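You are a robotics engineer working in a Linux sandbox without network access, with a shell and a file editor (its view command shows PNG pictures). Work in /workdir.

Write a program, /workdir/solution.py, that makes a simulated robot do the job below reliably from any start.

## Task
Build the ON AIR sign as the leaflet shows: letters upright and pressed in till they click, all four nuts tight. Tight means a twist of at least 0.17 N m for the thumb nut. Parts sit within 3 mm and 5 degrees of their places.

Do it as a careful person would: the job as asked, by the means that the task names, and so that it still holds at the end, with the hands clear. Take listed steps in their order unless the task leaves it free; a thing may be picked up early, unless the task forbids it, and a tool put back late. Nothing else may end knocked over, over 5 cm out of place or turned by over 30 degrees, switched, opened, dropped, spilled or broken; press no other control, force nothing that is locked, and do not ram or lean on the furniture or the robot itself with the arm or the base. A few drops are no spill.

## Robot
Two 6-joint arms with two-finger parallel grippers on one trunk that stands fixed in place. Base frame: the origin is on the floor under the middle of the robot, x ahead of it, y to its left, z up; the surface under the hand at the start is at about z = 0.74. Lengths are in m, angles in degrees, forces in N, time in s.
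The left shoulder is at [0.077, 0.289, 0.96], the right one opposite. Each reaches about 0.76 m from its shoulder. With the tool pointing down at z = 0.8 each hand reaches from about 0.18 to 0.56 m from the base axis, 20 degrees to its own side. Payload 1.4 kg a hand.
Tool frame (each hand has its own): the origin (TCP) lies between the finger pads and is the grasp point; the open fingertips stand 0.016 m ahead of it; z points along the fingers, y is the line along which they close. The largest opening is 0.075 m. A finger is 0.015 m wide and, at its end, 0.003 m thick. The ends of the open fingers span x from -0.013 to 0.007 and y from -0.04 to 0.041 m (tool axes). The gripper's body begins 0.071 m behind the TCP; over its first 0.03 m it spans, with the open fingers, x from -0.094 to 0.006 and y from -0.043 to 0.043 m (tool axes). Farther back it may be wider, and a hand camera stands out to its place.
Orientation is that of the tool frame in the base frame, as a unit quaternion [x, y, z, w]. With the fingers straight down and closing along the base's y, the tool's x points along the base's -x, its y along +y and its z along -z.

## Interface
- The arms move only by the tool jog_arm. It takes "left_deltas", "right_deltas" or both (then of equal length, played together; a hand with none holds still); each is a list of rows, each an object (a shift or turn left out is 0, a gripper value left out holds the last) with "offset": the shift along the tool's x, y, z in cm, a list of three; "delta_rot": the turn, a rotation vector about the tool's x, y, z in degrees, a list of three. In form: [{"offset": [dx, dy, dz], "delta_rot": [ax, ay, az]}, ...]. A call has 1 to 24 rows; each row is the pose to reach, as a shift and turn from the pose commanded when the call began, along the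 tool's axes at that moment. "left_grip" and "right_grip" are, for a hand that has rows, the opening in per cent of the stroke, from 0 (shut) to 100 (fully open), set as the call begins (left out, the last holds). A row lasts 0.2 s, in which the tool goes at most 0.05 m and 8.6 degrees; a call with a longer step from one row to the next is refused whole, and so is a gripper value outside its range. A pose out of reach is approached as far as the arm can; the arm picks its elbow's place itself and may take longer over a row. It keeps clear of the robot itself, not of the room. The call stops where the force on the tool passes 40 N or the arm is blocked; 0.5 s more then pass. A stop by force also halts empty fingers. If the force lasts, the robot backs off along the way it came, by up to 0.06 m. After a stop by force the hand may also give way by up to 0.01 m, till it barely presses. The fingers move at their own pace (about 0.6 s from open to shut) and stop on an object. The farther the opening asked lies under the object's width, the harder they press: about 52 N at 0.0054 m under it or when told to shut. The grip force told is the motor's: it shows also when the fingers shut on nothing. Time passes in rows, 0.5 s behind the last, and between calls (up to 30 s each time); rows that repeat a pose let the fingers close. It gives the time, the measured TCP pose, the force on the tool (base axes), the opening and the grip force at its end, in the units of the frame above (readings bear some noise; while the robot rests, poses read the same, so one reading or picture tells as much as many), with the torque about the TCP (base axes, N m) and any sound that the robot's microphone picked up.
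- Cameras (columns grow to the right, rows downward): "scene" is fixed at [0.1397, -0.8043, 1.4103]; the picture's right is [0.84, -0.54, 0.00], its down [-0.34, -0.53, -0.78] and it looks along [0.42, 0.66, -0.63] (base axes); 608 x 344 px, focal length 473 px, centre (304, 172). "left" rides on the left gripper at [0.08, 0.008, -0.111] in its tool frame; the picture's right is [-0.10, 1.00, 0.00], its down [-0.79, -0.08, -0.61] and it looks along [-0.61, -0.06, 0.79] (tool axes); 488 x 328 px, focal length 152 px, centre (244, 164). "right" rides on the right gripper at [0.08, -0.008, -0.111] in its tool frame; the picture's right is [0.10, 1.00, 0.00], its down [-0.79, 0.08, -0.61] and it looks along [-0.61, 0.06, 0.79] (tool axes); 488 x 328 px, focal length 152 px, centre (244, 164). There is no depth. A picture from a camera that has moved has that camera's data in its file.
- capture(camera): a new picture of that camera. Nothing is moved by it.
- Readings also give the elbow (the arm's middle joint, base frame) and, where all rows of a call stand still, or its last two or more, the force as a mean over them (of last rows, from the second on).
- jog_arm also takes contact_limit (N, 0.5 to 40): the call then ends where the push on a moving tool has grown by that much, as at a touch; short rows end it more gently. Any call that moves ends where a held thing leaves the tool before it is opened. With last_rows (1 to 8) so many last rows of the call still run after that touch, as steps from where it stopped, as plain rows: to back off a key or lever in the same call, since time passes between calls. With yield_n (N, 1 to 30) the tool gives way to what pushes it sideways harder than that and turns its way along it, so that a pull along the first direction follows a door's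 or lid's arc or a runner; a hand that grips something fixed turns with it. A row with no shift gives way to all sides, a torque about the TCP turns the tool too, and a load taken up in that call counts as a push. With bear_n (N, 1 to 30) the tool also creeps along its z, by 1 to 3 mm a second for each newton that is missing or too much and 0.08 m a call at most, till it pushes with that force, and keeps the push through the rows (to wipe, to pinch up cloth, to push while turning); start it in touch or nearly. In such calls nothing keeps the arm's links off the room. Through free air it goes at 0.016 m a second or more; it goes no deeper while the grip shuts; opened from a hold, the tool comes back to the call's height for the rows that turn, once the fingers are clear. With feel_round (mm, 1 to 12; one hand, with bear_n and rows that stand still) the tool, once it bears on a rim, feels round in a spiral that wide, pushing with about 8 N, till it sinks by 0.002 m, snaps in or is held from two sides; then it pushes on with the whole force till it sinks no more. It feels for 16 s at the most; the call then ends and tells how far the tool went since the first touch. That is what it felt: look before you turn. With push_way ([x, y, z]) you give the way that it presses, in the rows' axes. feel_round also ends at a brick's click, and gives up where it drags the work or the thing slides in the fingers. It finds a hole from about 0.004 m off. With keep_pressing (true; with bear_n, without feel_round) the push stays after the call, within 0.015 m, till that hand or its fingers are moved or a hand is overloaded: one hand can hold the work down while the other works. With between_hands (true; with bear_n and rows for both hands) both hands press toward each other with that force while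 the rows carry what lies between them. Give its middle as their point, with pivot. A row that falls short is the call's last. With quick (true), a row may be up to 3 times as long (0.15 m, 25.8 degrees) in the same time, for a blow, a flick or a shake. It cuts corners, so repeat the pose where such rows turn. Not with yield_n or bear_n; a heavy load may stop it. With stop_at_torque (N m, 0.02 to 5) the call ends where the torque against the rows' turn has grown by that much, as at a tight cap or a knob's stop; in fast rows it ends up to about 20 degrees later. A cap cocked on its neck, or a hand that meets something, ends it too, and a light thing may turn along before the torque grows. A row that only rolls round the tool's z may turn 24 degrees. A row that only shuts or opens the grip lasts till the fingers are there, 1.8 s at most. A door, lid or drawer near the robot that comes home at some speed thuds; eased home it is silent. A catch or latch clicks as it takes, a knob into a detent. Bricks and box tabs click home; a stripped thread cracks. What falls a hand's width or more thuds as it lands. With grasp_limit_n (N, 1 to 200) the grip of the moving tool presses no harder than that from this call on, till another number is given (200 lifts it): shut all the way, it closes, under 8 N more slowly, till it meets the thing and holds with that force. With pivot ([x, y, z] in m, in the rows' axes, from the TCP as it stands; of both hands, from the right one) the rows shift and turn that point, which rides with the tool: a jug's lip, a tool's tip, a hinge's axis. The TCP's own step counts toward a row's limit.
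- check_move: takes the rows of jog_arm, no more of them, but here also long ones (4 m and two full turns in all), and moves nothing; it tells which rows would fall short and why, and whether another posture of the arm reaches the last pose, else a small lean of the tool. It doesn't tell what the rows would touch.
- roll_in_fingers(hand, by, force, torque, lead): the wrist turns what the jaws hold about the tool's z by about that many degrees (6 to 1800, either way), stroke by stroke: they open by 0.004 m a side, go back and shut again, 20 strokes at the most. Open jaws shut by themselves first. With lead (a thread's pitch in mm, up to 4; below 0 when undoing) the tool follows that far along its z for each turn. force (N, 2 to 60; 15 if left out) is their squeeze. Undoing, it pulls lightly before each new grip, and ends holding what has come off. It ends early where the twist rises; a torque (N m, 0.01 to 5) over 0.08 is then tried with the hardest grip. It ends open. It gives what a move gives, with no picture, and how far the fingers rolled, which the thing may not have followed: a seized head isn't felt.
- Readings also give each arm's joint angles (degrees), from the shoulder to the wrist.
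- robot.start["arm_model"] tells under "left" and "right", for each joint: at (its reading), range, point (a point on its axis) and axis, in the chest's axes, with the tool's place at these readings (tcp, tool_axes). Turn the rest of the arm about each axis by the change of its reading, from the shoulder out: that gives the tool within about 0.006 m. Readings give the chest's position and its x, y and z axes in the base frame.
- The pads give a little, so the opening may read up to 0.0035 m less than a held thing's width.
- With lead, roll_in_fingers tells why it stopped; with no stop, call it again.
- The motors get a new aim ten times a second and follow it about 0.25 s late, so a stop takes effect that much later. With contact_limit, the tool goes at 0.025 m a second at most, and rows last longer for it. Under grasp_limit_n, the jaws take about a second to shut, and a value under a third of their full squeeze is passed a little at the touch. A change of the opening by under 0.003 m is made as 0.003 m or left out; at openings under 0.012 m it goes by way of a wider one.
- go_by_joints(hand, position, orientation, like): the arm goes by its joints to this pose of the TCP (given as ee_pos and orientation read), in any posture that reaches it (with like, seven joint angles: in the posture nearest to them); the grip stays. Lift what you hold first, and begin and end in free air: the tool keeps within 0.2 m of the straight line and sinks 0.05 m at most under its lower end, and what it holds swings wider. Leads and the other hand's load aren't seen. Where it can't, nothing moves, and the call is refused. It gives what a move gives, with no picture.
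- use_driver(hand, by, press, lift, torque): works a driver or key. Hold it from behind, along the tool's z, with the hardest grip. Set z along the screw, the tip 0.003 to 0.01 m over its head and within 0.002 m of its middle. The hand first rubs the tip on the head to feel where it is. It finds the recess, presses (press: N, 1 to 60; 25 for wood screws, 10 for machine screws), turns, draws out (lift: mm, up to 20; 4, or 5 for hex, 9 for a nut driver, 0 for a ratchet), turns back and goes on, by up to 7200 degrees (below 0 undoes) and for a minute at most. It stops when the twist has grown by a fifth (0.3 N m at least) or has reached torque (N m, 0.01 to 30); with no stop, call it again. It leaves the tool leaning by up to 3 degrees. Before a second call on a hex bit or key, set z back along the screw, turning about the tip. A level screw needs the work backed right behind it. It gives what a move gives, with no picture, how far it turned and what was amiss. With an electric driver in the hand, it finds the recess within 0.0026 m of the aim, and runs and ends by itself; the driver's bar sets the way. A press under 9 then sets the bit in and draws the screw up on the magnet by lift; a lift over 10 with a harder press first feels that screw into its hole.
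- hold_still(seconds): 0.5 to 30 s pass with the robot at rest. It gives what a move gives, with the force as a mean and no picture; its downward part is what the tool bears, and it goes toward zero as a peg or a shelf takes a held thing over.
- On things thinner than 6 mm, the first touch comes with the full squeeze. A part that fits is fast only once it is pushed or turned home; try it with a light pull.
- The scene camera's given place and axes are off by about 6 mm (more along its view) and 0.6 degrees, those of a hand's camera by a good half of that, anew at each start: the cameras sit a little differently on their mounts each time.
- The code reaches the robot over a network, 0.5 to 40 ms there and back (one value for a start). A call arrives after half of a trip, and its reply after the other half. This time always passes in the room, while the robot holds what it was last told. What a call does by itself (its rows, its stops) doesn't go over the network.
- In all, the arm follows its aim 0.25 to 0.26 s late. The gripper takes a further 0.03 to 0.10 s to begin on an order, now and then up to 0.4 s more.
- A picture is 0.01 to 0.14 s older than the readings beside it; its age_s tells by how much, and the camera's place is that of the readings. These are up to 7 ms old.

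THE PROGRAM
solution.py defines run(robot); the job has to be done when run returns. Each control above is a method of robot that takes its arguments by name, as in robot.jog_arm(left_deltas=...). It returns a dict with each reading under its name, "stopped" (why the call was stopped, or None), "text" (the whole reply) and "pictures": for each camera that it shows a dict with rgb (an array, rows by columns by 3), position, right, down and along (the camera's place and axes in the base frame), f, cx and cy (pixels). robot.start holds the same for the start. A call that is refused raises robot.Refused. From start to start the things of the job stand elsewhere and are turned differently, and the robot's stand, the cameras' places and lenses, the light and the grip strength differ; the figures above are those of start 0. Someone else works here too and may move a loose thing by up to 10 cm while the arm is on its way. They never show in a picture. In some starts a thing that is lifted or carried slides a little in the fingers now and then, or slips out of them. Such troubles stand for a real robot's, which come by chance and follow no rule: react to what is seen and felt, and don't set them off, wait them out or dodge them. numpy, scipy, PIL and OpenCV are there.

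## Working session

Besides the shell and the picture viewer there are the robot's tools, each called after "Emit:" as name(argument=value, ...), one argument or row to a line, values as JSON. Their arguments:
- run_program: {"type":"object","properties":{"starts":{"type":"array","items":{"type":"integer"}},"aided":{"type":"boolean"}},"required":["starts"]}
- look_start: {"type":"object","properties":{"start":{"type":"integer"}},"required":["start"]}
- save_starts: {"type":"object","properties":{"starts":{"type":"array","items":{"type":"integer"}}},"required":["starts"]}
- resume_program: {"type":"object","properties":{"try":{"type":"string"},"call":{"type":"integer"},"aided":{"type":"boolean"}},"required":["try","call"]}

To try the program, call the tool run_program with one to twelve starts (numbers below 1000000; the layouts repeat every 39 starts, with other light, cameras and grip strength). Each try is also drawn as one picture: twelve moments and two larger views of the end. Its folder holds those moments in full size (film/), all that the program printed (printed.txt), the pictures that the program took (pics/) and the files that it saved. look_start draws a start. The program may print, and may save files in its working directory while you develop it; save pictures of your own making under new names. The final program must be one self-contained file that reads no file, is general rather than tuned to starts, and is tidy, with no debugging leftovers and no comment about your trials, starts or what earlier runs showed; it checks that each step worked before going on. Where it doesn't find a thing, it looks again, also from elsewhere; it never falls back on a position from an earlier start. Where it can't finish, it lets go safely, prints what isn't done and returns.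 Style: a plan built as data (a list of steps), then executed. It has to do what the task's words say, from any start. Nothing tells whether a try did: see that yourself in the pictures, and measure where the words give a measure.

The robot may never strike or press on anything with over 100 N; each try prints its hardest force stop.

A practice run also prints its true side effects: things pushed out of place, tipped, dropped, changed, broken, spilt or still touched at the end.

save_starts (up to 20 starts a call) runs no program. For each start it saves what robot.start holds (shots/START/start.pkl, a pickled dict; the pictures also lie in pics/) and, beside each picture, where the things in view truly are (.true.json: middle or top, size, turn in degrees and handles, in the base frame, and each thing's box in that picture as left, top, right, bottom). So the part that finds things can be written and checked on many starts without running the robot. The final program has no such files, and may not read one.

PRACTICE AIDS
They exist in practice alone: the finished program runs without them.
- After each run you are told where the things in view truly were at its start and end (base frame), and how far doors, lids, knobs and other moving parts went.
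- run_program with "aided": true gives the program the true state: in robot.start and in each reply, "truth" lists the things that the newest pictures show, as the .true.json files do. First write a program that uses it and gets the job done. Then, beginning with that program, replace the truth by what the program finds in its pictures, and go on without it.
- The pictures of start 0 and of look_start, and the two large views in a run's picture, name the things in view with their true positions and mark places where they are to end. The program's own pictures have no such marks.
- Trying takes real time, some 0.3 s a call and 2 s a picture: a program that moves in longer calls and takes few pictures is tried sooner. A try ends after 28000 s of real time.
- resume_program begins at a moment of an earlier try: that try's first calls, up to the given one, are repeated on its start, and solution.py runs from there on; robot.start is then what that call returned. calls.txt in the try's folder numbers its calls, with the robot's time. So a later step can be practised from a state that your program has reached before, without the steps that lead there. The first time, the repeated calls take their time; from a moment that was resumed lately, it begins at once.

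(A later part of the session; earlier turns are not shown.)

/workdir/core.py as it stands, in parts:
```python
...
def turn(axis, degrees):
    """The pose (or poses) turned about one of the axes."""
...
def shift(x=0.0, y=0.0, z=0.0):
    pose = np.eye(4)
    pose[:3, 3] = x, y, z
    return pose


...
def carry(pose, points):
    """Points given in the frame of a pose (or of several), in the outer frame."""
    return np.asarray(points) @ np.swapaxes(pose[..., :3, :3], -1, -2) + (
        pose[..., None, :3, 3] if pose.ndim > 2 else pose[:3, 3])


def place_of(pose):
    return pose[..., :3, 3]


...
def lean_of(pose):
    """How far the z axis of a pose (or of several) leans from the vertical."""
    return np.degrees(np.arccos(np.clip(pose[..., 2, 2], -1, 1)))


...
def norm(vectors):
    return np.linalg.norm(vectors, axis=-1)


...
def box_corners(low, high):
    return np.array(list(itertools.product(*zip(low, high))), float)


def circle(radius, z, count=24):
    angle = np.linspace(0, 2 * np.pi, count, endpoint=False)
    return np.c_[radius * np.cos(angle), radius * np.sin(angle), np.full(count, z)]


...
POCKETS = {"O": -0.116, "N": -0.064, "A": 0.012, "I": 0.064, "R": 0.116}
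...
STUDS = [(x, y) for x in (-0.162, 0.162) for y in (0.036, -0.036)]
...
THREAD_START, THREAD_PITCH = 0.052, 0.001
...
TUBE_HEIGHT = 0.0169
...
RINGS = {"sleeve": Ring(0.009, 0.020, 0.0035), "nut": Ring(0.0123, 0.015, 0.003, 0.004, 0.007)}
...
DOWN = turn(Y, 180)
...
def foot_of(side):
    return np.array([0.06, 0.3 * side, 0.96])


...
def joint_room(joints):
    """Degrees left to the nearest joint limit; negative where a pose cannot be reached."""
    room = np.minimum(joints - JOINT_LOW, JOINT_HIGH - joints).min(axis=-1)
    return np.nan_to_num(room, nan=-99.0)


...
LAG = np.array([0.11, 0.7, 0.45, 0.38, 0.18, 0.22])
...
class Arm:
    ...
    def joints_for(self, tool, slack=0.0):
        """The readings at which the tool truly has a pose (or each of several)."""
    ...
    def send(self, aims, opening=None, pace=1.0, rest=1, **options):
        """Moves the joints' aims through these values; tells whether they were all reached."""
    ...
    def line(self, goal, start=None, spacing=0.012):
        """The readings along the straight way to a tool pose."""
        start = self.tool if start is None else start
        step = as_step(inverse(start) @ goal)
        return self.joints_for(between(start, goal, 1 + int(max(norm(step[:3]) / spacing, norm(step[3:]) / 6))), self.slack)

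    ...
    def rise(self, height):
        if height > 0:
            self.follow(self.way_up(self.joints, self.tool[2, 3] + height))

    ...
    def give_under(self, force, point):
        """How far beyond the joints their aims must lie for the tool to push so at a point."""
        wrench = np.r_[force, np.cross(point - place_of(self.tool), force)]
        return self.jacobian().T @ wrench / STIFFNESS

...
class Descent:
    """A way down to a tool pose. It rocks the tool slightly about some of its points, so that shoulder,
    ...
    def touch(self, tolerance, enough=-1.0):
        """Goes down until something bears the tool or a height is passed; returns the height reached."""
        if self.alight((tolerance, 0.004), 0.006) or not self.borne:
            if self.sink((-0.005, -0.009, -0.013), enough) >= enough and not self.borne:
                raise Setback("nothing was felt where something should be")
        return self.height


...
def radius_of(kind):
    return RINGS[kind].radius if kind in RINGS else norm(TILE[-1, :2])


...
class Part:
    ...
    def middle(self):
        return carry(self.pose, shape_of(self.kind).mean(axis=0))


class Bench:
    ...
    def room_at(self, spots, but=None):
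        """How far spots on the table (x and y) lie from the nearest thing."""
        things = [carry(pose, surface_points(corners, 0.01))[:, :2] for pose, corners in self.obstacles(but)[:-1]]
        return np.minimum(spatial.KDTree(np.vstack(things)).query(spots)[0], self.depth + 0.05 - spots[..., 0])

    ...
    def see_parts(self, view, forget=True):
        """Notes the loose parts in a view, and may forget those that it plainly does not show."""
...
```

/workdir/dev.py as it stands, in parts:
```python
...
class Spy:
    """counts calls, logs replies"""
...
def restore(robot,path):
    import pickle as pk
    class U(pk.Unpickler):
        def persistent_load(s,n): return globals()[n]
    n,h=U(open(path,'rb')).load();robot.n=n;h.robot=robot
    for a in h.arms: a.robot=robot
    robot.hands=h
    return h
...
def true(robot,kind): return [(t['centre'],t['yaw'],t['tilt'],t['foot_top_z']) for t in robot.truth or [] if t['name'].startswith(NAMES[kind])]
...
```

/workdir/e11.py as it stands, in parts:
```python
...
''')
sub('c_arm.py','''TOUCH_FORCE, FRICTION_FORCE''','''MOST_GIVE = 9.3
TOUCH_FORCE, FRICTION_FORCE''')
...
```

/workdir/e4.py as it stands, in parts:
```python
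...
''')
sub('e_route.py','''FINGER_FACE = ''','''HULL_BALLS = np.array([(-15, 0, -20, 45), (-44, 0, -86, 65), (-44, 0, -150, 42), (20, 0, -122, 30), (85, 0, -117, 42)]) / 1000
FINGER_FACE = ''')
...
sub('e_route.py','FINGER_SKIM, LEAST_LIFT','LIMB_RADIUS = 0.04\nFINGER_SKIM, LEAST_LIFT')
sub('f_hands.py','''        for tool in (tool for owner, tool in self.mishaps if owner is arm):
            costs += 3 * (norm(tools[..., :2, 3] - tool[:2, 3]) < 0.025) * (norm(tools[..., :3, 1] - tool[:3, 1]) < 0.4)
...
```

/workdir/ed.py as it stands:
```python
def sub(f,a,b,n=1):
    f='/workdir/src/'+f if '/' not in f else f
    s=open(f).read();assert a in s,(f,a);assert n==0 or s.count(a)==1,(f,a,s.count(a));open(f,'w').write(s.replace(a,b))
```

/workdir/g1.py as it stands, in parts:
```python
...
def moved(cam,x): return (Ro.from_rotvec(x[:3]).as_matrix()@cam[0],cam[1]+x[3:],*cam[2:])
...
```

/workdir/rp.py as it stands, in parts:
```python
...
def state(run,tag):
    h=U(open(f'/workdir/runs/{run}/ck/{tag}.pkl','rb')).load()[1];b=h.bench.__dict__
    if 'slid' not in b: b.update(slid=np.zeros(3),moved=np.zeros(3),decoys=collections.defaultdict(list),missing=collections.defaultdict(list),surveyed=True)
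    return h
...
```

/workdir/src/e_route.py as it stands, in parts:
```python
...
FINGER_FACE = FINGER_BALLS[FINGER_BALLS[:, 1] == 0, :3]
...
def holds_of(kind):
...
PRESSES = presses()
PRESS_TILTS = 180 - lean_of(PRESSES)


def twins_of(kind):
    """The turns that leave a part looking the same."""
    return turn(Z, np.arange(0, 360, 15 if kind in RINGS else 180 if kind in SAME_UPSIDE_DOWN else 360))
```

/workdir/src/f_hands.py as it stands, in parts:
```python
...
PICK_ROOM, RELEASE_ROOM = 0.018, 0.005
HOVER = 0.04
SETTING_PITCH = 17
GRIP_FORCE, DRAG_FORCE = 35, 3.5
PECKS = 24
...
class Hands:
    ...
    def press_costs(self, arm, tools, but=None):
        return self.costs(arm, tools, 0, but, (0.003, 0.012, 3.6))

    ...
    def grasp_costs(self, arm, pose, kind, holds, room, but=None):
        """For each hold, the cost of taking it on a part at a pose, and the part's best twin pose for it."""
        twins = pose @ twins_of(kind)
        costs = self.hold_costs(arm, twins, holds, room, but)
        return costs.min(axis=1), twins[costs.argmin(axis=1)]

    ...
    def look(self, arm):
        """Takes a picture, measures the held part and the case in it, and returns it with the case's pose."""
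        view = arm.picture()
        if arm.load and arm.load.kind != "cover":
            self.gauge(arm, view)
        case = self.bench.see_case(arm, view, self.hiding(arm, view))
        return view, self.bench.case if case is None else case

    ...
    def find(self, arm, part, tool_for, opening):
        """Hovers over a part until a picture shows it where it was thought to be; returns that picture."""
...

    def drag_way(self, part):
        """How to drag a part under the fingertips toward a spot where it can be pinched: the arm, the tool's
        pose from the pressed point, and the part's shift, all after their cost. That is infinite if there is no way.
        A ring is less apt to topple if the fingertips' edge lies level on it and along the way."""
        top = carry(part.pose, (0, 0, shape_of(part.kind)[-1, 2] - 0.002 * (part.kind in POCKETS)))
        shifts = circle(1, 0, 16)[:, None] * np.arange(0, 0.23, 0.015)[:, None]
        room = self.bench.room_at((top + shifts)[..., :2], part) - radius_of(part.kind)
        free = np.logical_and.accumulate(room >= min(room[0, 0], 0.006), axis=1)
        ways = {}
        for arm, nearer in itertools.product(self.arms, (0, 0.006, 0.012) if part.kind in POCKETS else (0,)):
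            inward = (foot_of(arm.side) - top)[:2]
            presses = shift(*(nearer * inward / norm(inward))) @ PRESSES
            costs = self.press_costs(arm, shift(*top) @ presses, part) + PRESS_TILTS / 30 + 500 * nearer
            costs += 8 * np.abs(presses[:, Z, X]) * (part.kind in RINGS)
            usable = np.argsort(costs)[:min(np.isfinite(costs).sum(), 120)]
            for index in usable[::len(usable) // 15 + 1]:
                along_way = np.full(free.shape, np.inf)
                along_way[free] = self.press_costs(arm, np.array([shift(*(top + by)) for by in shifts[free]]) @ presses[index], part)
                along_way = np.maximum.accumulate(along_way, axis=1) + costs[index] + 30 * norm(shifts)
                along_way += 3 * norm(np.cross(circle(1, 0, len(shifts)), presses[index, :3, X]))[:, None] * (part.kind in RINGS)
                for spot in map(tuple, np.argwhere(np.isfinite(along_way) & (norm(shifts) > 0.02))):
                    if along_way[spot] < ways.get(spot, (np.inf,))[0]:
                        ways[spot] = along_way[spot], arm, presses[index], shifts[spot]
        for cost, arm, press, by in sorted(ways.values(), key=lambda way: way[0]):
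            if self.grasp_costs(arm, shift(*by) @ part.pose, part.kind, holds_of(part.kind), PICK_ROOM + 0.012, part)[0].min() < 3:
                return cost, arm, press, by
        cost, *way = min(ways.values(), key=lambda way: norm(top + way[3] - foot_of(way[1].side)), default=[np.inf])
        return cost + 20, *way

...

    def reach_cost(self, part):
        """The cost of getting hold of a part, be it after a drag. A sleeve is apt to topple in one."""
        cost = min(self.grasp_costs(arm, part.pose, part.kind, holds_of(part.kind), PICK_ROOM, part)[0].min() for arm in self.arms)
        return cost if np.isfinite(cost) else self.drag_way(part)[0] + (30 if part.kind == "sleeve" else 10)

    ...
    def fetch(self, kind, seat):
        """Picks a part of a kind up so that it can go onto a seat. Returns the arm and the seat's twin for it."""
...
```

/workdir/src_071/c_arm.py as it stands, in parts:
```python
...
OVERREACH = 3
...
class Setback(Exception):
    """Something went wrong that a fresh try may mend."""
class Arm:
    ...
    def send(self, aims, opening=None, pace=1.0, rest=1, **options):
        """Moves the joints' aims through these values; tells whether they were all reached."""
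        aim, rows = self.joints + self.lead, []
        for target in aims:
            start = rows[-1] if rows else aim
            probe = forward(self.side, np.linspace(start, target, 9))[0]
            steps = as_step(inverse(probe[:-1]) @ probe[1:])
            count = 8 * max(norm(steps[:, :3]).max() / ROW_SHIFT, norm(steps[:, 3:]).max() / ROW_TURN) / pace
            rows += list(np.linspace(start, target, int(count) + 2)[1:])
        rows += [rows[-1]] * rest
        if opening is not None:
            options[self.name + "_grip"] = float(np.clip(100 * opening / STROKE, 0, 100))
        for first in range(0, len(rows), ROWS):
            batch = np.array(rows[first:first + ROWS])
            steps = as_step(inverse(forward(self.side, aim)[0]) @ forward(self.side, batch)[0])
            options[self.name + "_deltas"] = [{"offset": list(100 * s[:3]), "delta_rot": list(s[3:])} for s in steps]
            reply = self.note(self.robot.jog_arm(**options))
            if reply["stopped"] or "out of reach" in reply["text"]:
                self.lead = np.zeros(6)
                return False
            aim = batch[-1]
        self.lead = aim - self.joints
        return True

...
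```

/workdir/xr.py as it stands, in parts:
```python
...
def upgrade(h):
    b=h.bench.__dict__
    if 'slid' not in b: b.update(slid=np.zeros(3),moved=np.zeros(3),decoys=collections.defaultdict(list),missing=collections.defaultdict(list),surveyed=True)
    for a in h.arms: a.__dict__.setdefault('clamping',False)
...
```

```bash
cd /workdir && cat > u5.py <<'E'
from ed import sub
import re
s=open('src/f_hands.py').read()
a=s.index('    def drag_way(self, part):');b=s.index('    def reach_cost(self, part):')
s=s[:a]+'''    def drags(self, arm, part):
        """Some ways for an arm to move a part with its shut fingertips: their cost, the tool's pose from the
        part's foot, and the part's shift."""
        foot = place_of(part.pose)
        for tools, efforts in drag_poses(part.kind, foot_of(arm.side) - foot):
            costs = self.press_costs(arm, shift(*foot) @ tools, part) + efforts
            usable = np.argsort(costs)[:min(np.isfinite(costs).sum(), 120)]
            for index in usable[::len(usable) // (40 if part.kind in RINGS else 15) + 1]:
                headings = tools[index, None, :3, X] if part.kind in RINGS else circle(1, 0, 16)
                shifts = headings[:, None] * np.arange(0, 0.23, 0.015)[:, None]
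                room = self.bench.room_at((foot + shifts)[..., :2], part) - radius_of(part.kind)
                free = np.logical_and.accumulate(room >= min(room[0, 0], 0.006), axis=1)
                along_way = np.full(free.shape, np.inf)
                along_way[free] = self.press_costs(arm, np.array([shift(*foot + by) for by in shifts[free]]) @ tools[index], part)
                along_way = np.maximum.accumulate(along_way, axis=1) + costs[index] + 30 * norm(shifts)
                useful = np.isfinite(along_way) & (norm(shifts) > 0.02)
                yield from ((cost, tools[index], by) for cost, by in zip(along_way[useful], shifts[useful]))

    def drag_way(self, part):
        """How to move a part toward a spot where it can be pinched: the cost, then the arm, the tool's pose and
        the shift. The cost is high if no such spot is reached, and infinite if the part cannot be moved."""
        ways = {}
        for way in sorted(((cost, arm, *rest) for arm in self.arms for cost, *rest in self.drags(arm, part)), key=lambda way: way[0]):
            ways.setdefault(tuple(way[3].round(3)), way)
        for way in ways.values():
            pose = shift(*way[3]) @ part.pose
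            if any(self.grasp_costs(arm, pose, part.kind, holds_of(part.kind), PICK_ROOM + 0.012, part)[0].min() < 3
                   for arm in (self.arms if part.kind in RINGS else way[1:2])):
                return way
        feet = np.array([foot_of(arm.side) for arm in self.arms])
        cost, *way = min(ways.values(), key=lambda way: norm(place_of(part.pose) + way[3] - feet).min(), default=[np.inf])
        return cost + 20, *way

    def drag(self, part, arm, tool, by):
        """Draws a tile along under the shut fingertips, or sweeps a ring along with their flat side."""
        self.find(arm, part, lambda: shift(*place_of(part.pose)) @ tool, 0.0)
        Descent(arm, shift(*place_of(part.pose)) @ tool).touch(0.003)
        lift, gap, force = (carry(tool, FINGER_FACE)[:, Z].min(), SWEEP_GAP, 0) if part.kind in RINGS else (0, 0, DRAG_FORCE)
        start, push = shift(z=lift) @ arm.tool, arm.give_under(np.array([0, 0, -force]), place_of(part.pose))
        path = np.vstack([arm.joints, arm.line(shift(*by * (1 + gap / norm(by))) @ start, start)])
        arm.send(path[1:] + np.sign(np.diff(path, axis=0)) * LAG + push, pace=0.2)
        arm.send([arm.joints])
        gone = (arm.tool - start)[:3, 3] @ by / norm(by)
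        part.pose, part.sharpness = shift(*by * (gone - gap) / norm(by)) @ part.pose, 0.0
        arm.rise(HOVER)
        self.bench.see_parts(self.look(arm)[0])

'''+s[b:]
open('src/f_hands.py','w').write(s)
sub('f_hands.py','GRIP_FORCE, DRAG_FORCE = 35, 3.5','GRIP_FORCE, DRAG_FORCE = 35, 2.5')
sub('e_route.py','''PRESS_TILTS = 180 - lean_of(PRESSES)

''','''PRESS_TILTS = 180 - lean_of(PRESSES)
SWEEP_GAP = 0.006


def drag_poses(kind, inward):
    """Sets of tool poses from a part's foot, each with their costs. The shut fingertips rest among the tubes of a tile, if need
    be a little `inward` of its middle. They would slide on a ring, so their flat side stands beside it, just off the table."""
    if kind in POCKETS:
        inward = inward[:2] / norm(inward[:2])
        return [(shift(*nearer * inward, TUBE_HEIGHT) @ PRESSES, PRESS_TILTS / 30 + 500 * nearer) for nearer in (0, 0.006, 0.012)]
    heading, tilt, roll = np.array(list(itertools.product(range(-90, 91, 5), range(35, 61, 5), (-90, 90)))).T
    tools = turn(Z, heading) @ turn(Y, -tilt) @ turn(Z, roll) @ DOWN @ shift(-0.006 - SWEEP_GAP - RINGS[kind].radius, 0, -0.006)
    tools[:, Z, 3] -= carry(tools, FINGER_FACE)[..., Z].min(axis=1)
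    return [(shift(z=lift) @ tools, 500 * (lift - 0.006)) for lift in (0.006, 0.009)]

''')
E
python3 u5.py; python3 build.py; cat > u6.py <<'E'
from rp import *
import time
np.set_printoptions(precision=2,suppress=True,linewidth=200)
for run,tag,side in (('071_start91','s14',1),('071_start95','s14',0),('070_start78','s14',1),('063_start0','s14',1)):
    h=state(run,tag);h.mishaps=[];arm=h.arms[side]
    p=max((p for p in h.bench.loose if p.kind=='nut'),key=lambda p:p.pose[0,3])
    for k in range(4):
        t=time.time();pin=[h.grasp_costs(a,p.pose,'nut',holds_of('nut'),PICK_ROOM,p)[0].min() for a in h.arms]
        print(run,1000*p.middle,'pinch',np.array(pin))
        if k and min(pin)<5: break
        w=h.drag_way(p)
        if len(w)==1: print('none');break
        R=w[2];print('   ',round(w[0],1),w[1].name,1000*w[3],'tilt',180-lean_of(R).round(),'lift',carry(R,FINGER_FACE)[:,2].min().round(4),'joints',w[1].joints_for(shift(*place_of(p.pose))@R),round(time.time()-t,1))
        p.pose=shift(*w[3])@p.pose
E
python3 u6.py 2>&1 | tail -30
```

```text
071_start91 [732.08 -45.57 747.5 ] pinch [inf inf]
    15.2 right [-27.18 101.42  -0.  ] tilt 50.0 lift 0.009 joints [15.05 81.68 41.73  7.96 91.96 88.88] 0.9
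071_start91 [704.9   55.85 747.5 ] pinch [1.56  inf]
071_start95 [720.6  107.88 747.5 ] pinch [inf inf]
    8.1 left [ 7.81 44.32 -0.  ] tilt 45.0 lift 0.006 joints [ 23.88  78.95  43.55  11.2  100.   -80.29] 1.5
071_start95 [728.42 152.19 747.5 ] pinch [1.22  inf]
070_start78 [ 748.28 -187.94  747.5 ] pinch [ inf 4.71]
    7.5 right [-19.02  40.78  -0.  ] tilt 60.0 lift 0.009 joints [-1.21 84.45 43.82 -8.03 65.73 77.23] 1.1
070_start78 [ 729.26 -147.16  747.5 ] pinch [ inf 2.61]
063_start0 [ 746.52 -183.74  747.5 ] pinch [ inf 8.01]
    9.2 right [  3.92 -44.83  -0.  ] tilt 45.0 lift 0.009 joints [ 17.43  81.8   37.07  14.04  98.07 -79.67] 1.4
063_start0 [ 750.44 -228.57  747.5 ] pinch [ inf 2.99]
```

```bash
cd /workdir && cat > u5.py <<'E'
from ed import sub
sub('e_route.py','SWEEP_GAP = 0.006\n','SHUT_TIPS = box_corners((-0.004, -0.003, 0.016), (0.006, 0.003, 0.017))\nSWEEP_GAP = 0.006\n')
sub('e_route.py','''carry(tools, FINGER_FACE)[..., Z].min(axis=1)
    return [(shift(z=lift) @ tools, 500 * (lift - 0.006)) for lift in (0.006, 0.009)]''','''carry(tools, SHUT_TIPS)[..., Z].min(axis=1)
    return [(shift(z=lift) @ tools, 500 * (lift - 0.004)) for lift in (0.004, 0.007)]''')
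sub('f_hands.py','carry(tool, FINGER_FACE)[:, Z].min(), SWEEP_GAP','carry(tool, SHUT_TIPS)[:, Z].min(), SWEEP_GAP')
E
python3 u5.py; cat > x2.py <<'E'
def run(robot):
    robot=Spy(robot);h=restore(robot,'/workdir/runs/071_start91/ck/s14.pkl');upgrade(h)
    try:
        h.fetch('nut',shift(*STUDS[3],THREAD_START));print('fetched',true(robot,'nut'))
    except Setback as e: print('setback',e,true(robot,'nut'))
_drag=Hands.drag
def _d(h,part,*a):
    _drag(h,part,*a);print('dragged to',1000*part.middle,[(t[0],t[2]) for t in true(h.robot,'nut') if t[0][0]>.62])
Hands.drag=_d
E
python3 build.py dev.py xc.py xr.py x2.py
```

```text
import ok
```

Emit:
resume_program(
  try="071_start91",
  call=1184,
  aided=true,
)

```text
start 91: the program crashed; ended at 2145 s after 10 calls; force stops 0; side effects: none; picture: runs/074_start91/film.png
truly, at the start (base frame, m): sign case middle [0.521, -0.105, 0.768], turned -90.0 degrees; spacer sleeve middle [0.515, -0.525, 0.75], turned -71.0 degrees; spacer sleeve middle [0.362, -0.525, 0.75], turned -145.0 degrees; spacer sleeve middle [0.373, -0.162, 0.75], turned 170.0 degrees; spacer sleeve middle [0.416, -0.24, 0.75], turned 140.0 degrees; clear cover middle [0.634, -0.113, 0.802], turned -91.0 degrees; red letter tile middle [0.345, 0.118, 0.749], turned 7.0 degrees; orange letter tile middle [0.717, 0.037, 0.749], turned 107.0 degrees; yellow letter tile middle [0.405, -0.035, 0.749], turned -7.0 degrees; green letter tile middle [0.43, 0.209, 0.749], turned 60.0 degrees; blue letter tile middle [0.526, 0.214, 0.749], turned -34.0 degrees; thumb nut middle [0.4, -0.337, 0.747], turned 6.0 degrees; thumb nut middle [0.547, -0.413, 0.747], turned -32.0 degrees; thumb nut middle [0.718, -0.06, 0.747],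 turned 52.0 degrees; thumb nut middle [0.414, -0.395, 0.747], turned -136.0 degrees; cover stand middle [0.634, -0.113, 0.752], turned -91.0 degrees
truly, at the end (base frame, m): sign case middle [0.521, -0.106, 0.768], turned -91.0 degrees; spacer sleeve middle [0.481, -0.267, 0.771], turned -146.0 degrees; spacer sleeve middle [0.488, 0.056, 0.771], turned 141.0 degrees; spacer sleeve middle [0.559, 0.056, 0.771], turned -154.0 degrees; spacer sleeve middle [0.553, -0.269, 0.771], turned 33.0 degrees; clear cover middle [0.52, -0.107, 0.783], turned -91.0 degrees; red letter tile middle [0.523, 0.01, 0.766], turned 89.0 degrees; orange letter tile middle [0.522, -0.042, 0.766], turned -91.0 degrees; yellow letter tile middle [0.52, -0.118, 0.766], turned -91.0 degrees; green letter tile middle [0.52, -0.17, 0.766], turned 89.0 degrees; blue letter tile middle [0.519, -0.222, 0.766], turned -91.0 degrees; thumb nut middle [0.559, 0.055, 0.793], turned -162.0 degrees; thumb nut middle [0.554, -0.269, 0.793], turned -38.0 degrees; thumb nut middle [0.718, -0.06, 0.747], turned 52.0 degrees; thumb nut middle [0.487, 0.056, 0.793], turned -122.0 degrees; cover stand middle [0.614, -0.116, 0.752], turned -92.0 degrees
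  r = _umath_linalg.det(a, signature=signature)
Traceback (most recent call last):
  File "solution.py", line 2930, in run
    h.fetch('nut',shift(*STUDS[3],THREAD_START));print('fetched',true(robot,'nut'))
    ~~~~~~~^^^^^^^^^^^^^^^^^^^^^^^^^^^^^^^^^^^^^
  File "solution.py", line 2334, in fetch
    self.bring_near(part)
    ~~~~~~~~~~~~~~~^^^^^^
  File "solution.py", line 2301, in bring_near
    self.drag(part, *way)
    ~~~~~~~~~^^^^^^^^^^^^
  File "solution.py", line 2934, in _d
    _drag(h,part,*a);print('dragged to',1000*part.middle,[(t[0],t[2]) for t in true(h.robot,'nut') if t[0][0]>.62])
    ~~~~~^^^^^^^^^^^
  File "solution.py", line 2282, in drag
    arm.send(path[1:] + np.sign(np.diff(path, axis=0)) * LAG + push, pace=0.2)
    ~~~~~~~~^^^^^^^^^^^^^^^^^^^^^^^^^^^^^^^^^^^^^^^^^^^^^^^^^^^^^^^^^^^^^^^^^^
  File "solution.py", line 1054, in send
    steps = as_step(inverse(probe[:-1]) @ probe[1:])
  File "solution.py", line 54, in as_step
    rotation = Rotation.from_matrix(pose[..., :3, :3]).as_rotvec(degrees=True)
               ~~~~~~~~~~~~~~~~~~~~^^^^^^^^^^^^^^^^^^^
  File "scipy/spatial/transform/_rotation.pyx", line 1159, in scipy.spatial.transform._rotation.Rotation.from_matrix
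numpy.linalg.LinAlgError: SVD did not converge
```

```bash
cd /workdir && cut -c1-170 runs/074_start91/log.txt | head -48
```

```text
RELAY_WAY ('nut', array([ 0.73, -0.05]), inf) (0.3s)
DRAG_WAY ('nut', array([ 0.73, -0.05]), np.float64(15.0), 'right', 'tilt 50', array([-27.18, 101.42])) (0.9s)
  #1185 2127.8 jog_ r n=1 {'grasp_limit_n': 200, 'right_grip': 0.0} [ 556.5 -268.4  834. ] F [-0.45, -0.26, -0.68] w 0.0 T 0.04 
  #1186 2133.1 jog_ r n=24  [727.2 -84.2 845.6] F [2.7, 0.1, 0.1] w 0.0 T 0.01 
  #1187 2134.5 jog_ r n=4  [726.8 -82.6 797.8] F [-1.6, -0.4, 1.1] w 0.0 T 0.05 
  #1188 capture 1
LOOK  (0.5s)
  #1189 2136.2 jog_ r n=3  [722.  -80.5 770.5] F [0.3, 0.4, 0.3] w 0.0 T 0.01 
  #1190 2137.7 jog_ r n=5  [723.2 -78.3 759.3] F [-4.22, -1.37, 0.96] w 0.0 T -0.03 
ALIGHT (True, array([0.74, 0.19])) (1.9s)
  #1191 2139.6 jog_ r n=7  [722.9 -77.4 749.4] F [-4.29, -1.3, 1.36] w 0.0 T -0.01 
  #1192 2141.3 jog_ r n=6  [725.2 -77.6 747.1] F [-2.73, -0.83, 1.07] w 0.0 T 0.01 
  #1193 2143.1 jog_ r n=6  [724.6 -76.9 745.7] F [-2.09, -0.72, 1.75] w 0.0 T -0.01 
  #1194 2145.1 jog_ r n=7  [724.5 -77.1 745.2] F [-2.86, -1.22, 4.88] w 0.0 T -0.02 
SINK ((-0.005, -0.009, -0.013), np.float64(-7.9), np.float64(4.88)) (4.2s)
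TOUCH right None h -7.9 toolxy [0.29 1.49] yaw 0.0 rock -1.5 elbow 37 (6.2s)
```

```bash
cd /workdir && cat > u5.py <<'E'
from ed import sub
sub('f_hands.py','''@ start, start)])
        arm.send(path[1:]''','''@ start, start)])
        path = path[np.logical_and.accumulate(joint_room(path) > -OVERREACH)]
        arm.send(path[1:]''')
sub('c_arm.py','''        aim, rows = self.joints + self.lead, []
''','''        aim, rows = self.joints + self.lead, []
        if not len(aims) or not np.isfinite(aims).all():
            raise Setback("a place is out of reach")
''')
E
python3 u5.py; python3 build.py dev.py xc.py xr.py x2.py
```

```text
import ok
```

Emit:
resume_program(
  try="071_start91",
  call=1184,
  aided=true,
)

```text
start 91: the program ran to its end; ended at 2212 s after 42 calls; force stops 0; side effects: none; picture: runs/075_start91/film.png
truly, at the start (base frame, m): sign case middle [0.521, -0.105, 0.768], turned -90.0 degrees; spacer sleeve middle [0.515, -0.525, 0.75], turned -71.0 degrees; spacer sleeve middle [0.362, -0.525, 0.75], turned -145.0 degrees; spacer sleeve middle [0.373, -0.162, 0.75], turned 170.0 degrees; spacer sleeve middle [0.416, -0.24, 0.75], turned 140.0 degrees; clear cover middle [0.634, -0.113, 0.802], turned -91.0 degrees; red letter tile middle [0.345, 0.118, 0.749], turned 7.0 degrees; orange letter tile middle [0.717, 0.037, 0.749], turned 107.0 degrees; yellow letter tile middle [0.405, -0.035, 0.749], turned -7.0 degrees; green letter tile middle [0.43, 0.209, 0.749], turned 60.0 degrees; blue letter tile middle [0.526, 0.214, 0.749], turned -34.0 degrees; thumb nut middle [0.4, -0.337, 0.747], turned 6.0 degrees; thumb nut middle [0.547, -0.413, 0.747], turned -32.0 degrees; thumb nut middle [0.718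, -0.06, 0.747], turned 52.0 degrees; thumb nut middle [0.414, -0.395, 0.747], turned -136.0 degrees; cover stand middle [0.634, -0.113, 0.752], turned -91.0 degrees
truly, at the end (base frame, m): sign case middle [0.521, -0.106, 0.768], turned -91.0 degrees; spacer sleeve middle [0.481, -0.267, 0.771], turned -146.0 degrees; spacer sleeve middle [0.559, 0.056, 0.771], turned -154.0 degrees; spacer sleeve middle [0.553, -0.269, 0.771], turned 33.0 degrees; clear cover middle [0.52, -0.107, 0.783], turned -91.0 degrees; red letter tile middle [0.523, 0.01, 0.766], turned 89.0 degrees; orange letter tile middle [0.522, -0.042, 0.766], turned -91.0 degrees; yellow letter tile middle [0.52, -0.118, 0.766], turned -91.0 degrees; green letter tile middle [0.52, -0.17, 0.766], turned 89.0 degrees; blue letter tile middle [0.519, -0.222, 0.766], turned -91.0 degrees; thumb nut middle [0.559, 0.055, 0.793], turned -162.0 degrees; thumb nut middle [0.554, -0.269, 0.793], turned -38.0 degrees; thumb nut middle [0.68, -0.038, 0.747], turned 38.0 degrees; cover stand middle [0.614, -0.116, 0.752], turned -92.0 degrees; sign leaflet middle [0.881, -0.249, 0.873], turned -91.0 degrees
dragged to [715.66  45.08 747.5 ] [([0.702, 0.03, 0.747], 0)]
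dragged to [697.45 -35.54 747.5 ] [([0.684, -0.047, 0.747], 0)]
dragged to [696.62  -0.24 747.5 ] [([0.68, -0.038, 0.747], 0)]
setback no nut can be reached [([0.559, 0.055, 0.793], -162.0, 0, [0.786, 0.801]), ([0.554, -0.269, 0.793], -38.0, 0, [0.786, 0.801]), ([0.68, -0.038, 0.747], 38.0, 0, [0.74, 0.755])]
```

```bash
cd /workdir && cut -c1-170 runs/075_start91/log.txt | sed -n 16,70p
```

```text
TOUCH right None h -8.3 toolxy [0.01 1.39] yaw 0.1 rock -1.5 elbow 39 (5.7s)
  #1195 2149.9 jog_ r n=23  [703.2  16.2 753.8] F [0.6, 0.3, 0.5] w 0.0 T 0.03 
  #1196 2150.9 jog_ r n=2  [703.1  15.3 754. ] F [-0.4, -1.1, 0.9] w 0.0 T -0.03 
  #1197 2152.6 jog_ r n=6  [698.5  11.2 782.8] F [1.1, 0.4, -0.6] w 0.0 T 0.0 
  #1198 capture 2
LOOK  (0.4s)
RELAY_WAY ('nut', array([0.72, 0.05]), inf) (0.3s)
DRAG_WAY ('nut', array([0.72, 0.05]), np.float64(33.3), 'left', 'tilt 45', array([-15.63, -88.63])) (1.3s)
DRAG_WAY ('nut', array([0.72, 0.05]), np.float64(33.3), 'left', 'tilt 45', array([-15.63, -88.63])) (1.4s)
MAKE_ROOM False slid [0. 0. 0.] moved [0. 0. 0.] stand [ 649.78 -104.12  740.      0.      0.     90.82] TRUE cover ([0.52, -0.107, 0.783], -91.0, 180, [0.781, 0.786]) ca
  #1199 2160.6 jog_ r n=20  [ 259.9 -419.9  925.4] F [1.43, -0.2, 0.5] w 0.0 T 0.04 
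  #1200 2161.8 jog_ l n=1 {'grasp_limit_n': 200, 'left_grip': 0.0} [276.2 414.6 928.1] F [-0.05, 0.16, -0.08] w 0.0 T -0.01 
  #1201 2165.9 jog_ l n=18  [704.7  48.1 810.8] F [-4.17, 1.09, 0.85] w 0.0 T -0.04 
  #1202 capture 3
LOOK  (0.4s)
  #1203 2167.4 jog_ l n=3  [698.5  50.8 784.5] F [2.0, -1.3, -0.5] w 0.0 T -0.02 
  #1204 2169.0 jog_ l n=5  [698.2  51.2 769.6] F [-3.94, 1.3, 1.07] w 0.0 T -0.04 
  #1205 2170.1 jog_ l n=3  [697.1  51.4 777.2] F [2.8, -1.7, -1.5] w 0.0 T -0.03 
  #1206 2172.0 jog_ l n=7  [701.   49.5 776.6] F [-4.08, 1.61, 1.16] w 0.0 T 0.02 
ALIGHT (True, array([1.06, 3.49])) (3.3s)
  #1207 2174.2 jog_ l n=8  [701.3  50.2 761.1] F [-4.07, 1.65, 1.26] w 0.0 T 0.0 
  #1208 2175.5 jog_ l n=4  [701.7  49.7 759.5] F [-3.36, 1.39, 1.52] w 0.0 T -0.02 
  #1209 2177.0 jog_ l n=5  [702.9  49.5 759.2] F [-4.51, 1.55, 2.24] w 0.0 T 0.02 
SINK ((-0.005, -0.009, -0.013), np.float64(-7.9), np.float64(2.24)) (2.6s)
TOUCH left None h -7.9 toolxy [-1.16 -1.5 ] yaw -0.1 rock -1.2 elbow 47 (5.9s)
  #1210 2181.7 jog_ l n=20  [688.3 -42.1 770.5] F [-2.8, 2.0, 1.9] w 0.0 T -0.03 
  #1211 2182.7 jog_ l n=2  [690.8 -40.8 769.8] F [2.3, -0.9, -0.3] w 0.0 T -0.01 
  #1212 2184.4 jog_ l n=6  [689.9 -40.9 807.3] F [-0.2, 0.2, -0.7] w 0.0 T -0.02 
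  #1213 capture 4
LOOK  (0.4s)
RELAY_WAY ('nut', array([ 0.7 , -0.04]), inf) (0.3s)
DRAG_WAY ('nut', array([ 0.7 , -0.04]), np.float64(36.9), 'right', 'tilt 40', array([ 0., 60.])) (1.0s)
DRAG_WAY ('nut', array([ 0.7 , -0.04]), np.float64(36.9), 'right', 'tilt 40', array([ 0., 60.])) (0.9s)
MAKE_ROOM False slid [0. 0. 0.] moved [0. 0. 0.] stand [ 649.78 -104.12  740.      0.      0.     90.82] TRUE cover ([0.52, -0.107, 0.783], -91.0, 180, [0.781, 0.786]) ca
  #1214 2191.7 jog_ l n=20  [278.2 418.9 925.9] F [0.79, 0.28, -0.15] w 0.0 T 0.05 
  #1215 2196.1 jog_ r n=19  [683.6 -66.9 797.3] F [-3.92, -1.31, 0.33] w 0.0 T 0.0 
  #1216 capture 5
LOOK  (0.8s)
  #1217 2198.3 jog_ r n=3  [682.3 -71.4 772.4] F [-0.6, -0.2, 0.5] w 0.0 T -0.01 
  #1218 2199.8 jog_ r n=5  [682.8 -72.3 759.9] F [-2.47, -0.54, 0.8] w 0.0 T 0.02 
ALIGHT (True, array([1.99, 2.02])) (2.0s)
  #1219 2201.6 jog_ r n=6  [685.1 -71.1 752.3] F [-3.25, -1.04, 0.74] w 0.0 T 0.02 
  #1220 2203.1 jog_ r n=5  [685.8 -70.4 749.4] F [-2.65, -1.12, 0.72] w 0.0 T 0.01 
  #1221 2204.6 jog_ r n=5  [686.5 -69.2 748.7] F [-1.23, -0.67, 1.25] w 0.0 T 0.0 
  #1222 2206.3 jog_ r n=6  [686.5 -70.4 747.9] F [-4.18, -1.15, 3.99] w 0.0 T 0.01 
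SINK ((-0.005, -0.009, -0.013), np.float64(-8.0), np.float64(3.99)) (3.7s)
TOUCH right None h -8.0 toolxy [-0.97  2.54] yaw -0.2 rock -1.5 elbow 46 (5.7s)
  #1223 2209.3 jog_ r n=12  [686.  -32.3 744.1] F [1.9, 0.6, -0.6] w 0.0 T -0.01 
  #1224 2210.2 jog_ r n=2  [694.7 -31.5 759.6] F [-0.9, -0.3, 1.5] w 0.0 T -0.01 
  #1225 2212.1 jog_ r n=7  [682.6 -42.  783.8] F [-2.5, -0.5, -1.1] w 0.0 T -0.01 
  #1226 capture 6
LOOK  (0.8s)
RELAY_WAY ('nut', array([ 0.7, -0. ]), inf) (0.3s)
DRAG_WAY ('nut', array([ 0.7, -0. ])) (0.7s)
DRAG_WAY ('nut', array([ 0.7, -0. ])) (0.7s)
```

```bash
cd /workdir && sed -n 60,290p src/g_cover.py; grep -n "def find_stand" -A32 src/b_vision.py; grep -n "^class Plan" -A32 src/b_vision.py
```

```text
def laying_ways(hands, arm, holds):
    """For each hold, the cost of laying the cover with it, the tilt and how much steeper the hand leaves."""
    case, steepers = hands.bench.case, np.array([0, 12, 24, 36])
    lean = cover_costs(hands, arm, leaning_cover(case, TILTS)[:, None] @ holds, COVER_THICKNESS) + (TILTS[:, None] / 16) ** 3
    costs = np.full((len(TILTS), len(steepers), len(holds)), np.inf)
    for index, tilt in enumerate(TILTS):
        useful = np.isfinite(lean[index])
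        if useful.any():
            ways = np.array([letting_down(case, holds[useful], tilt, steeper) for steeper in steepers])
            sunk, out = (cover_costs(hands, arm, tools, STROKE) for tools in (ways[0, 1], ways[:, 2]))
            costs[index][:, useful] = lean[index, useful] + 0.5 * (sunk + out) + steepers[:, None] / 24
    tilt, steeper = np.unravel_index(costs.reshape(-1, len(holds)).argmin(axis=0), costs.shape[:2])
    return costs.min(axis=(0, 1)), TILTS[tilt], steepers[steeper]


def taking_way(hands):
    """The arm that takes the cover, its hold, how far it has to tip the stand to reach, and how it lays it."""
    (holds, hold_costs), ways = cover_holds(), []
    for arm in hands.arms:
        pinched = tipped_cover(hands.bench.stand, LEANS)[:, None] @ holds
        met = pinched.copy()
        met[..., :3, 3] = place_of(pinched[0])
        take = cover_costs(hands, arm, met, COVER_OPENING) + (LEANS[:, None] / 6) ** 1.5
        take += 0.5 * strain(arm.joints_for(shift(-0.006, 0, 0.025) @ met))
        useful = np.flatnonzero(np.isfinite(take.min(axis=0)))
        if len(useful):
            costs, tilts, steepers = laying_ways(hands, arm, holds[useful])
            costs += take.min(axis=0)[useful] + hold_costs[useful]
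            best = costs.argmin()
            ways.append((costs[best], arm, holds[useful[best]], LEANS[take[:, useful[best]].argmin()], (tilts[best], steepers[best])))
    cost, *way = min(ways, key=lambda way: way[0], default=[np.inf])
    if not np.isfinite(cost):
        raise Setback("the cover cannot be reached")
    return way


def see_cover(hands, arm, expected):
    """The pose of the cover, over the case or on it, in the case's frame. `expected` is in that frame too."""
    view, other = arm.picture(), hands.other(arm)
    hand = [carry(other.tool, shape) for shape in [on_finger(FINGER, sign, other.opening) for sign in (-1, 1)] + [GRIPPER_BODY]]
    fits = []
    for x, y in itertools.product((0, -0.012, 0.012, -0.024, 0.024), (0, -0.012, 0.012)):
        start = hands.bench.case @ expected @ shift(x, y)
        fits.append(fit_cover(view, PANE, start, spread(0.008, (5, 2, 3)), hand, (8, 5, 3, 2, 1.5), PANE_SHADE))
        if fits[0].share() > 0.85:
            break
    fit = max(fits, key=lambda fit: fit.agreed.sum())
    if fit.agreed.sum() < 35 or fit.share() < 0.6:
        raise Setback("the cover is not seen where it should be")
    seen = inverse(view.tool) @ fit.pose
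    case = hands.bench.see_case(arm, view, hand, fit.pose)
    return inverse(hands.bench.case if case is None else case) @ view.tool @ seen


def pinch_cover(hands, arm, hold, lean):
    """Shuts the fingers on the top edge of the standing cover."""
    bench = hands.bench
    pinched = tipped_cover(bench.stand, lean) @ hold
    met = frame(pinched[:3, :3], place_of(tipped_cover(bench.stand, 0) @ hold))
    above = arm.way_up(arm.joints_for(met), met[2, 3] + 0.04)
    hands.travel(arm, above[-1], COVER_OPENING)
    before = bench.stand
    if not bench.see_stand([hands.watch(carry(before @ COVER_IN_STAND, COVER_RIM), [hands.other(arm)]).picture()]):
        raise Setback("the cover is not where it was")
    if flat_gap(before, bench.stand) > 0.008:
        raise Setback("the cover has been moved")
    hands.rest(hands.other(arm))
    arm.follow(above[::-1])
    arm.follow(arm.line(pinched), opening=0, rest=3, grasp_limit_n=200)
    if not 0.001 < arm.opening < 0.008:
        raise Setback("the cover is not in the fingers")


def shifting_ways(hands):
    """The ways to pull the standing cover across with its stand and then slide it along, that touch nothing else.
    Each is a cost, the arm, its hold, and how far the cover has then been slid and the stand moved in all."""
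    bench, (holds, hold_costs) = hands.bench, cover_holds()
    things = [(bench.case, CASE), (bench.leaflet, LEAFLET)] + [(part.pose, shape_of(part.kind)) for part in bench.loose]
    things = spatial.KDTree(np.vstack([carry(pose, surface_points(corners, 0.005))[:, :2] for pose, corners in things]))
    blocks = carry(shift(*-bench.slid) @ bench.stand, np.vstack([surface_points(piece) for piece in STAND_PIECES]))
    edge, tools = carry(bench.stand @ COVER_IN_STAND, COVER_RIM), tipped_cover(bench.stand, 0) @ holds

    def costs_after(by):
        return np.array([cover_costs(hands, arm, shift(*by) @ tools, COVER_OPENING) +
                         0.5 * strain(arm.joints_for(shift(*by + (-0.006, 0, 0.025)) @ tools)) for arm in hands.arms])

    at_first = costs_after(np.zeros(3)) + hold_costs
    for slid, moved in itertools.product(np.outer(SLIDES, bench.stand[:3, X]), np.outer(PULLS, bench.stand[:3, Y])):
        pull, by = moved - bench.moved, moved - bench.moved + slid - bench.slid
        swept = [np.vstack([blocks, edge]) + way for way in np.linspace(0, pull, 4)] + [edge + way for way in np.linspace(pull, by, 12)]
        gaps, costs = [things.query(points[:, :2])[0].min() for points in swept], at_first + costs_after(by)
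        if norm(by) > 0.01 and min(gaps) >= min(gaps[0] - 0.001, 0.008) and np.isfinite(costs.min()):
            yield costs.min() / 4 + 30 * norm(by), *hands.cheapest(costs, holds, ""), slid, moved


def make_room(hands, trouble):
    """Shifts the standing cover if that lessens some trouble, given as a function. Tells whether it did."""
    bench, least, best = hands.bench, trouble() - 3, None
    before = bench.stand, bench.slid, bench.moved
    for cost, arm, hold, slid, moved in list(shifting_ways(hands)) if bench.cover_in_stand else ():
        bench.shift_cover(slid, moved)
        cost += trouble()
        bench.stand, bench.slid, bench.moved = before
        if cost < least:
            least, best = cost, (arm, hold, slid, moved)
    if best is None:
        return False
    arm, hold, slid, moved = best
    pinch_cover(hands, arm, hold, 0)
    start, pull, by = arm.tool, moved - bench.moved, moved - bench.moved + slid - bench.slid
    for way in (np.zeros(3), pull, by):
        arm.glide(shift(*way[:2], COVER_EASED) @ start, pace=0.15, rest=2)
    arm.glide(shift(*by) @ start)
    bench.shift_cover(slid, moved)
    arm.grip(COVER_OPENING)
    arm.rise(0.04)
    hands.rest(arm)
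    bench.see_stand([hands.watch(carry(bench.stand @ COVER_IN_STAND, COVER_RIM), hands.arms).picture()])
    return True


def take_cover(hands):
    """Draws the cover out of its stand."""
    arm, hold, lean, laying = taking_way(hands)
    pinch_cover(hands, arm, hold, lean)
    arm.load, hands.bench.cover_in_stand = Load("cover", inverse(hold), COVER_THICKNESS, laying=laying), False
    arm.rise(0.035)


def lay_cover(hands, arm):
    """Leans the held cover on the far studs, opens the jaws to let it down, and draws the lower finger out."""
    bench, watcher = hands.bench, hands.other(arm)

    def way():
        hold, (tilt, steeper) = inverse(arm.load.pose), arm.load.laying
        bite = max(COVER_BITE, carry(hold, FINGER_FACE)[:, 1].max() - COVER[0, 1])
        return leaning_cover(bench.case, tilt) @ hold, letting_down(bench.case, hold, tilt, steeper, bite)

    hands.travel(arm, arm.joints_for(shift(z=0.022) @ way()[0]))
    hands.watch(carry(arm.tool @ arm.load.pose, COVER_RIM), [watcher])
    for height, tolerance in ((0.012, 0.004), (0.005, 0.0015)):
        cover = see_cover(hands, watcher, inverse(bench.case) @ arm.tool @ arm.load.pose)
        arm.load.pose = inverse(arm.tool) @ bench.case @ cover
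        leaning, (flat, sunk, out) = way()
        Descent(arm, shift(z=height) @ leaning, carry(arm.load.pose, HOLES)).alight((tolerance, 0.003))
    hands.rest(watcher)
    arm.glide(shift(z=-0.002) @ leaning)
    for share, pose in zip((1 / 3, 2 / 3, 1), between(leaning, flat, 3)):
        arm.glide(pose, opening=COVER_THICKNESS + share * (STROKE - COVER_THICKNESS))
    arm.load, bench.cover = None, shift(z=COVER_ON_STUDS)
    arm.glide(sunk)
    arm.glide(out)
    arm.rise(0.05)


def hole_errors(cover):
    """For a cover's pose in the case's frame, the way from each hole to its seat on a stud."""
    return HOLES * (1, 1, 0) + (0, 0, COVER_SEAT) - carry(cover, HOLES)


def nudge_cover(hands, holes, way, beyond):
    """Pushes the cover's edge with the side of the fingertips, one way along an axis of the case, until
    some of its holes have dropped or gone a little beyond their studs."""
    bench, depth = hands.bench, 0.008
    edge = carry(bench.case @ bench.cover, np.where(way, -way * COVER[-1], HOLES[holes].mean(axis=0) * (0.9, 0.9, -1)))
    ahead = bench.case[:3, :3] @ way
    tips = carry(PRESSES, np.vstack([on_finger(FINGER_BALLS[:, :3], sign, 0) for sign in (-1, 1)]))
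    tools = PRESSES.copy()
    tools[:, :3, 3] += edge - (0, 0, depth) - np.outer(np.where(tips[..., 2] < depth + 0.002, tips @ ahead, -1).max(axis=1) + 0.009, ahead)
    costs = [hands.press_costs(arm, tools) + PRESS_TILTS / 15 for arm in hands.arms]
    arm, tool = hands.cheapest(costs, tools, "the cover's edge cannot be reached")
    hands.travel(arm, hands.hover(arm, tool, 0.03), 0.0)
    watcher = hands.watch(carry(bench.case @ bench.cover, COVER_RIM), [hands.other(arm)])
    arm.glide(tool)
    arm.glide(shift(*(0.004 * ahead)) @ tool)
    per_metre = (arm.joints_for(shift(*(0.01 * ahead)) @ tool) - arm.joints_for(tool)) / 0.01
    for _ in range(16):
        bench.cover = see_cover(hands, watcher, bench.cover)
        errors = hole_errors(bench.cover)[holes].mean(axis=0)
        left = errors @ way + beyond
        if left < 0.0004 or errors[2] > -0.005 or place_of(arm.tool - tool) @ ahead > 0.035:
            break
        arm.send([arm.joints + arm.lead + per_metre * np.clip(0.6 * left, 0.001, 0.005)])
    arm.glide(shift(*(-0.004 * ahead)) @ arm.tool)
    arm.follow(arm.way_up(arm.joints, tool[2, 3] + 0.03))
    bench.cover = see_cover(hands, watcher, bench.cover)
    hands.rest(watcher)


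def seat_cover(hands):
    """Nudges the cover wherever it still lies on a stud, until its holes have dropped over all four."""
    bench = hands.bench
    for arm in hands.arms:
        hands.rest(arm)
    bench.cover = see_cover(hands, hands.watch(carry(bench.case @ bench.cover, COVER_RIM), hands.arms), bench.cover)
    for _ in range(14):
        errors = hole_errors(bench.cover)
        if errors[:, 2].min() > -0.004 and norm(errors[:, :2]).max() < 0.012:
            return
        raised = errors[:, 2] < errors[:, 2].min() + 0.006
        ends = [raised & (side * HOLES[:, 0] > 0) for side in (-1, 1)]
        choices = [(raised, X)] + [(end, Y) for end in ends if end.any()]
        holes, axis = max(choices, key=lambda choice: abs(errors[choice[0], choice[1]].mean()))
        error = errors[holes, axis].mean()
        nudge_cover(hands, holes, np.sign(error) * np.eye(3)[axis], 0.001 * (abs(error) < 0.001))
    raise Setback("the cover does not drop over the studs")


def fit_cover_on_studs(hands):
    """Brings the cover from wherever it is to its seat on the sleeves."""
    if hands.bench.cover_in_stand:
        take_cover(hands)
    for arm in hands.arms:
        if arm.load:
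            lay_cover(hands, arm)
    seat_cover(hands)
500:def find_stand(views):
501-    """The pose of the stand, from where the views agree on an upright sheet of the cover's tint."""
502-    layers = []
503-    for height in (0.025, 0.05, 0.075, 0.1, 0.135):
504-        plans = [Plan(view, TABLE + height, 0.005) for view in views]
505-        votes = sum(np.clip(plan.draw(plan.view.tint()) / 0.4, 0, 1) * plan.seen for plan in plans)
506-        layers.append((votes / (sum(plan.seen for plan in plans) + 0.5)).astype(np.float32))
507-    sheet, guesses = np.mean(layers[:-1], axis=0) + np.min(layers[:-1], axis=0) - layers[-1], []
508-    for yaw in range(0, 180, 3):
509-        x, y = np.abs(stencil(0.22, plans[0].cell, yaw))
510-        score = mean_under(sheet, (y < 0.004) & (x < 0.18)) - 0.4 * mean_under(sheet, (y < 0.004) & (np.abs(x - 0.2) < 0.02))
511-        guesses.append((score.max(), plans[0].pose(np.unravel_index(score.argmax(), score.shape), yaw)))
512-    score, pose = max(guesses, key=lambda guess: guess[0])
513-    return pose if score > 0.35 else None
514-
515-
516-def find_leaflet(views, nearest):
517-    """The pose of the leaflet's leaning board, from where the views agree on its print and show it white.
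518-    Its foot is taken to lie beyond `nearest`."""
519-    def board(x, yaw):
520-        return shift(x, 0, TABLE) @ turn(Z, yaw) @ turn(Y, LEAFLET_LEAN)
521-
522-    def drawn(pose, heights):
523-        for view in views:
524-            pixels = view.project(carry(pose, np.stack(np.broadcast_arrays(0, across, heights[:, None]), axis=-1))).astype(np.float32)
525-            yield cv2.remap(view.rgb, pixels, None, cv2.INTER_LINEAR).min(axis=2), view.sees(pixels, view.gripper)
526-
527-    def agreement(place):
528-        layers, seen = (np.array(part) for part in zip(*drawn(board(*place), np.arange(0, 0.16, 0.004))))
529-        details = seen * np.clip([cv2.GaussianBlur(layer, (0, 0), 1.2) - cv2.GaussianBlur(layer, (0, 0), 4) for layer in layers], -0.1, 0.1)
530-        return ((details.sum(axis=0) ** 2 - (details ** 2).sum(axis=0)) / np.maximum(seen.sum(axis=0), 1)).mean()
531-
532-    across = np.arange(-0.6, 0.6, 0.004)
366:class Plan:
367-    """A view redrawn from above, at a height or at those that a function gives; rows run along x and columns along y."""
368-
369-    def __init__(self, view, z, cell, low=(0.12, -0.72), high=(0.88, 0.72)):
370-        self.view, self.cell, self.low = view, cell, np.array(low)
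371-        x, y = np.meshgrid(*(np.arange(a, b, cell, np.float32) for a, b in zip(low, high)), indexing="ij")
372-        self.points = np.dstack([x, y, z(np.dstack([x, y])) if callable(z) else np.full_like(x, z)])
373-        self.pixels = view.project(self.points).astype(np.float32)
374-        self.seen = view.sees(self.pixels, view.gripper)
375-
376-    def draw(self, image):
377-        return cv2.remap(image, self.pixels, None, cv2.INTER_LINEAR, borderMode=cv2.BORDER_REPLICATE)
378-
379-    def pose(self, index, yaw=0.0):
380-        """The pose on the table under a cell."""
381-        return shift(*(self.low + self.cell * np.array(index)), TABLE) @ turn(Z, yaw)
382-
383-
384-def stencil(reach, cell, yaw=0.0):
385-    """The cells of a square round a thing's middle, as x and y in the thing's turned frame."""
386-    steps = np.arange(-round(reach / cell), round(reach / cell) + 1) * cell
387-    x, y = np.meshgrid(steps, steps, indexing="ij")
388-    c, s = np.cos(np.radians(yaw)), np.sin(np.radians(yaw))
389-    return c * x + s * y, c * y - s * x
390-
391-
392-def mean_under(image, mask):
393-    """The mean of an image under a mask, for every place of the mask."""
394-    return cv2.filter2D(image, -1, (mask / mask.sum()).astype(np.float32), borderType=cv2.BORDER_CONSTANT)
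395-
396-
397-def find_case(view, doubt, letters=""):
398-    """Searches a picture for the case, a dark oblong with bright table round it. `doubt` is how far
```

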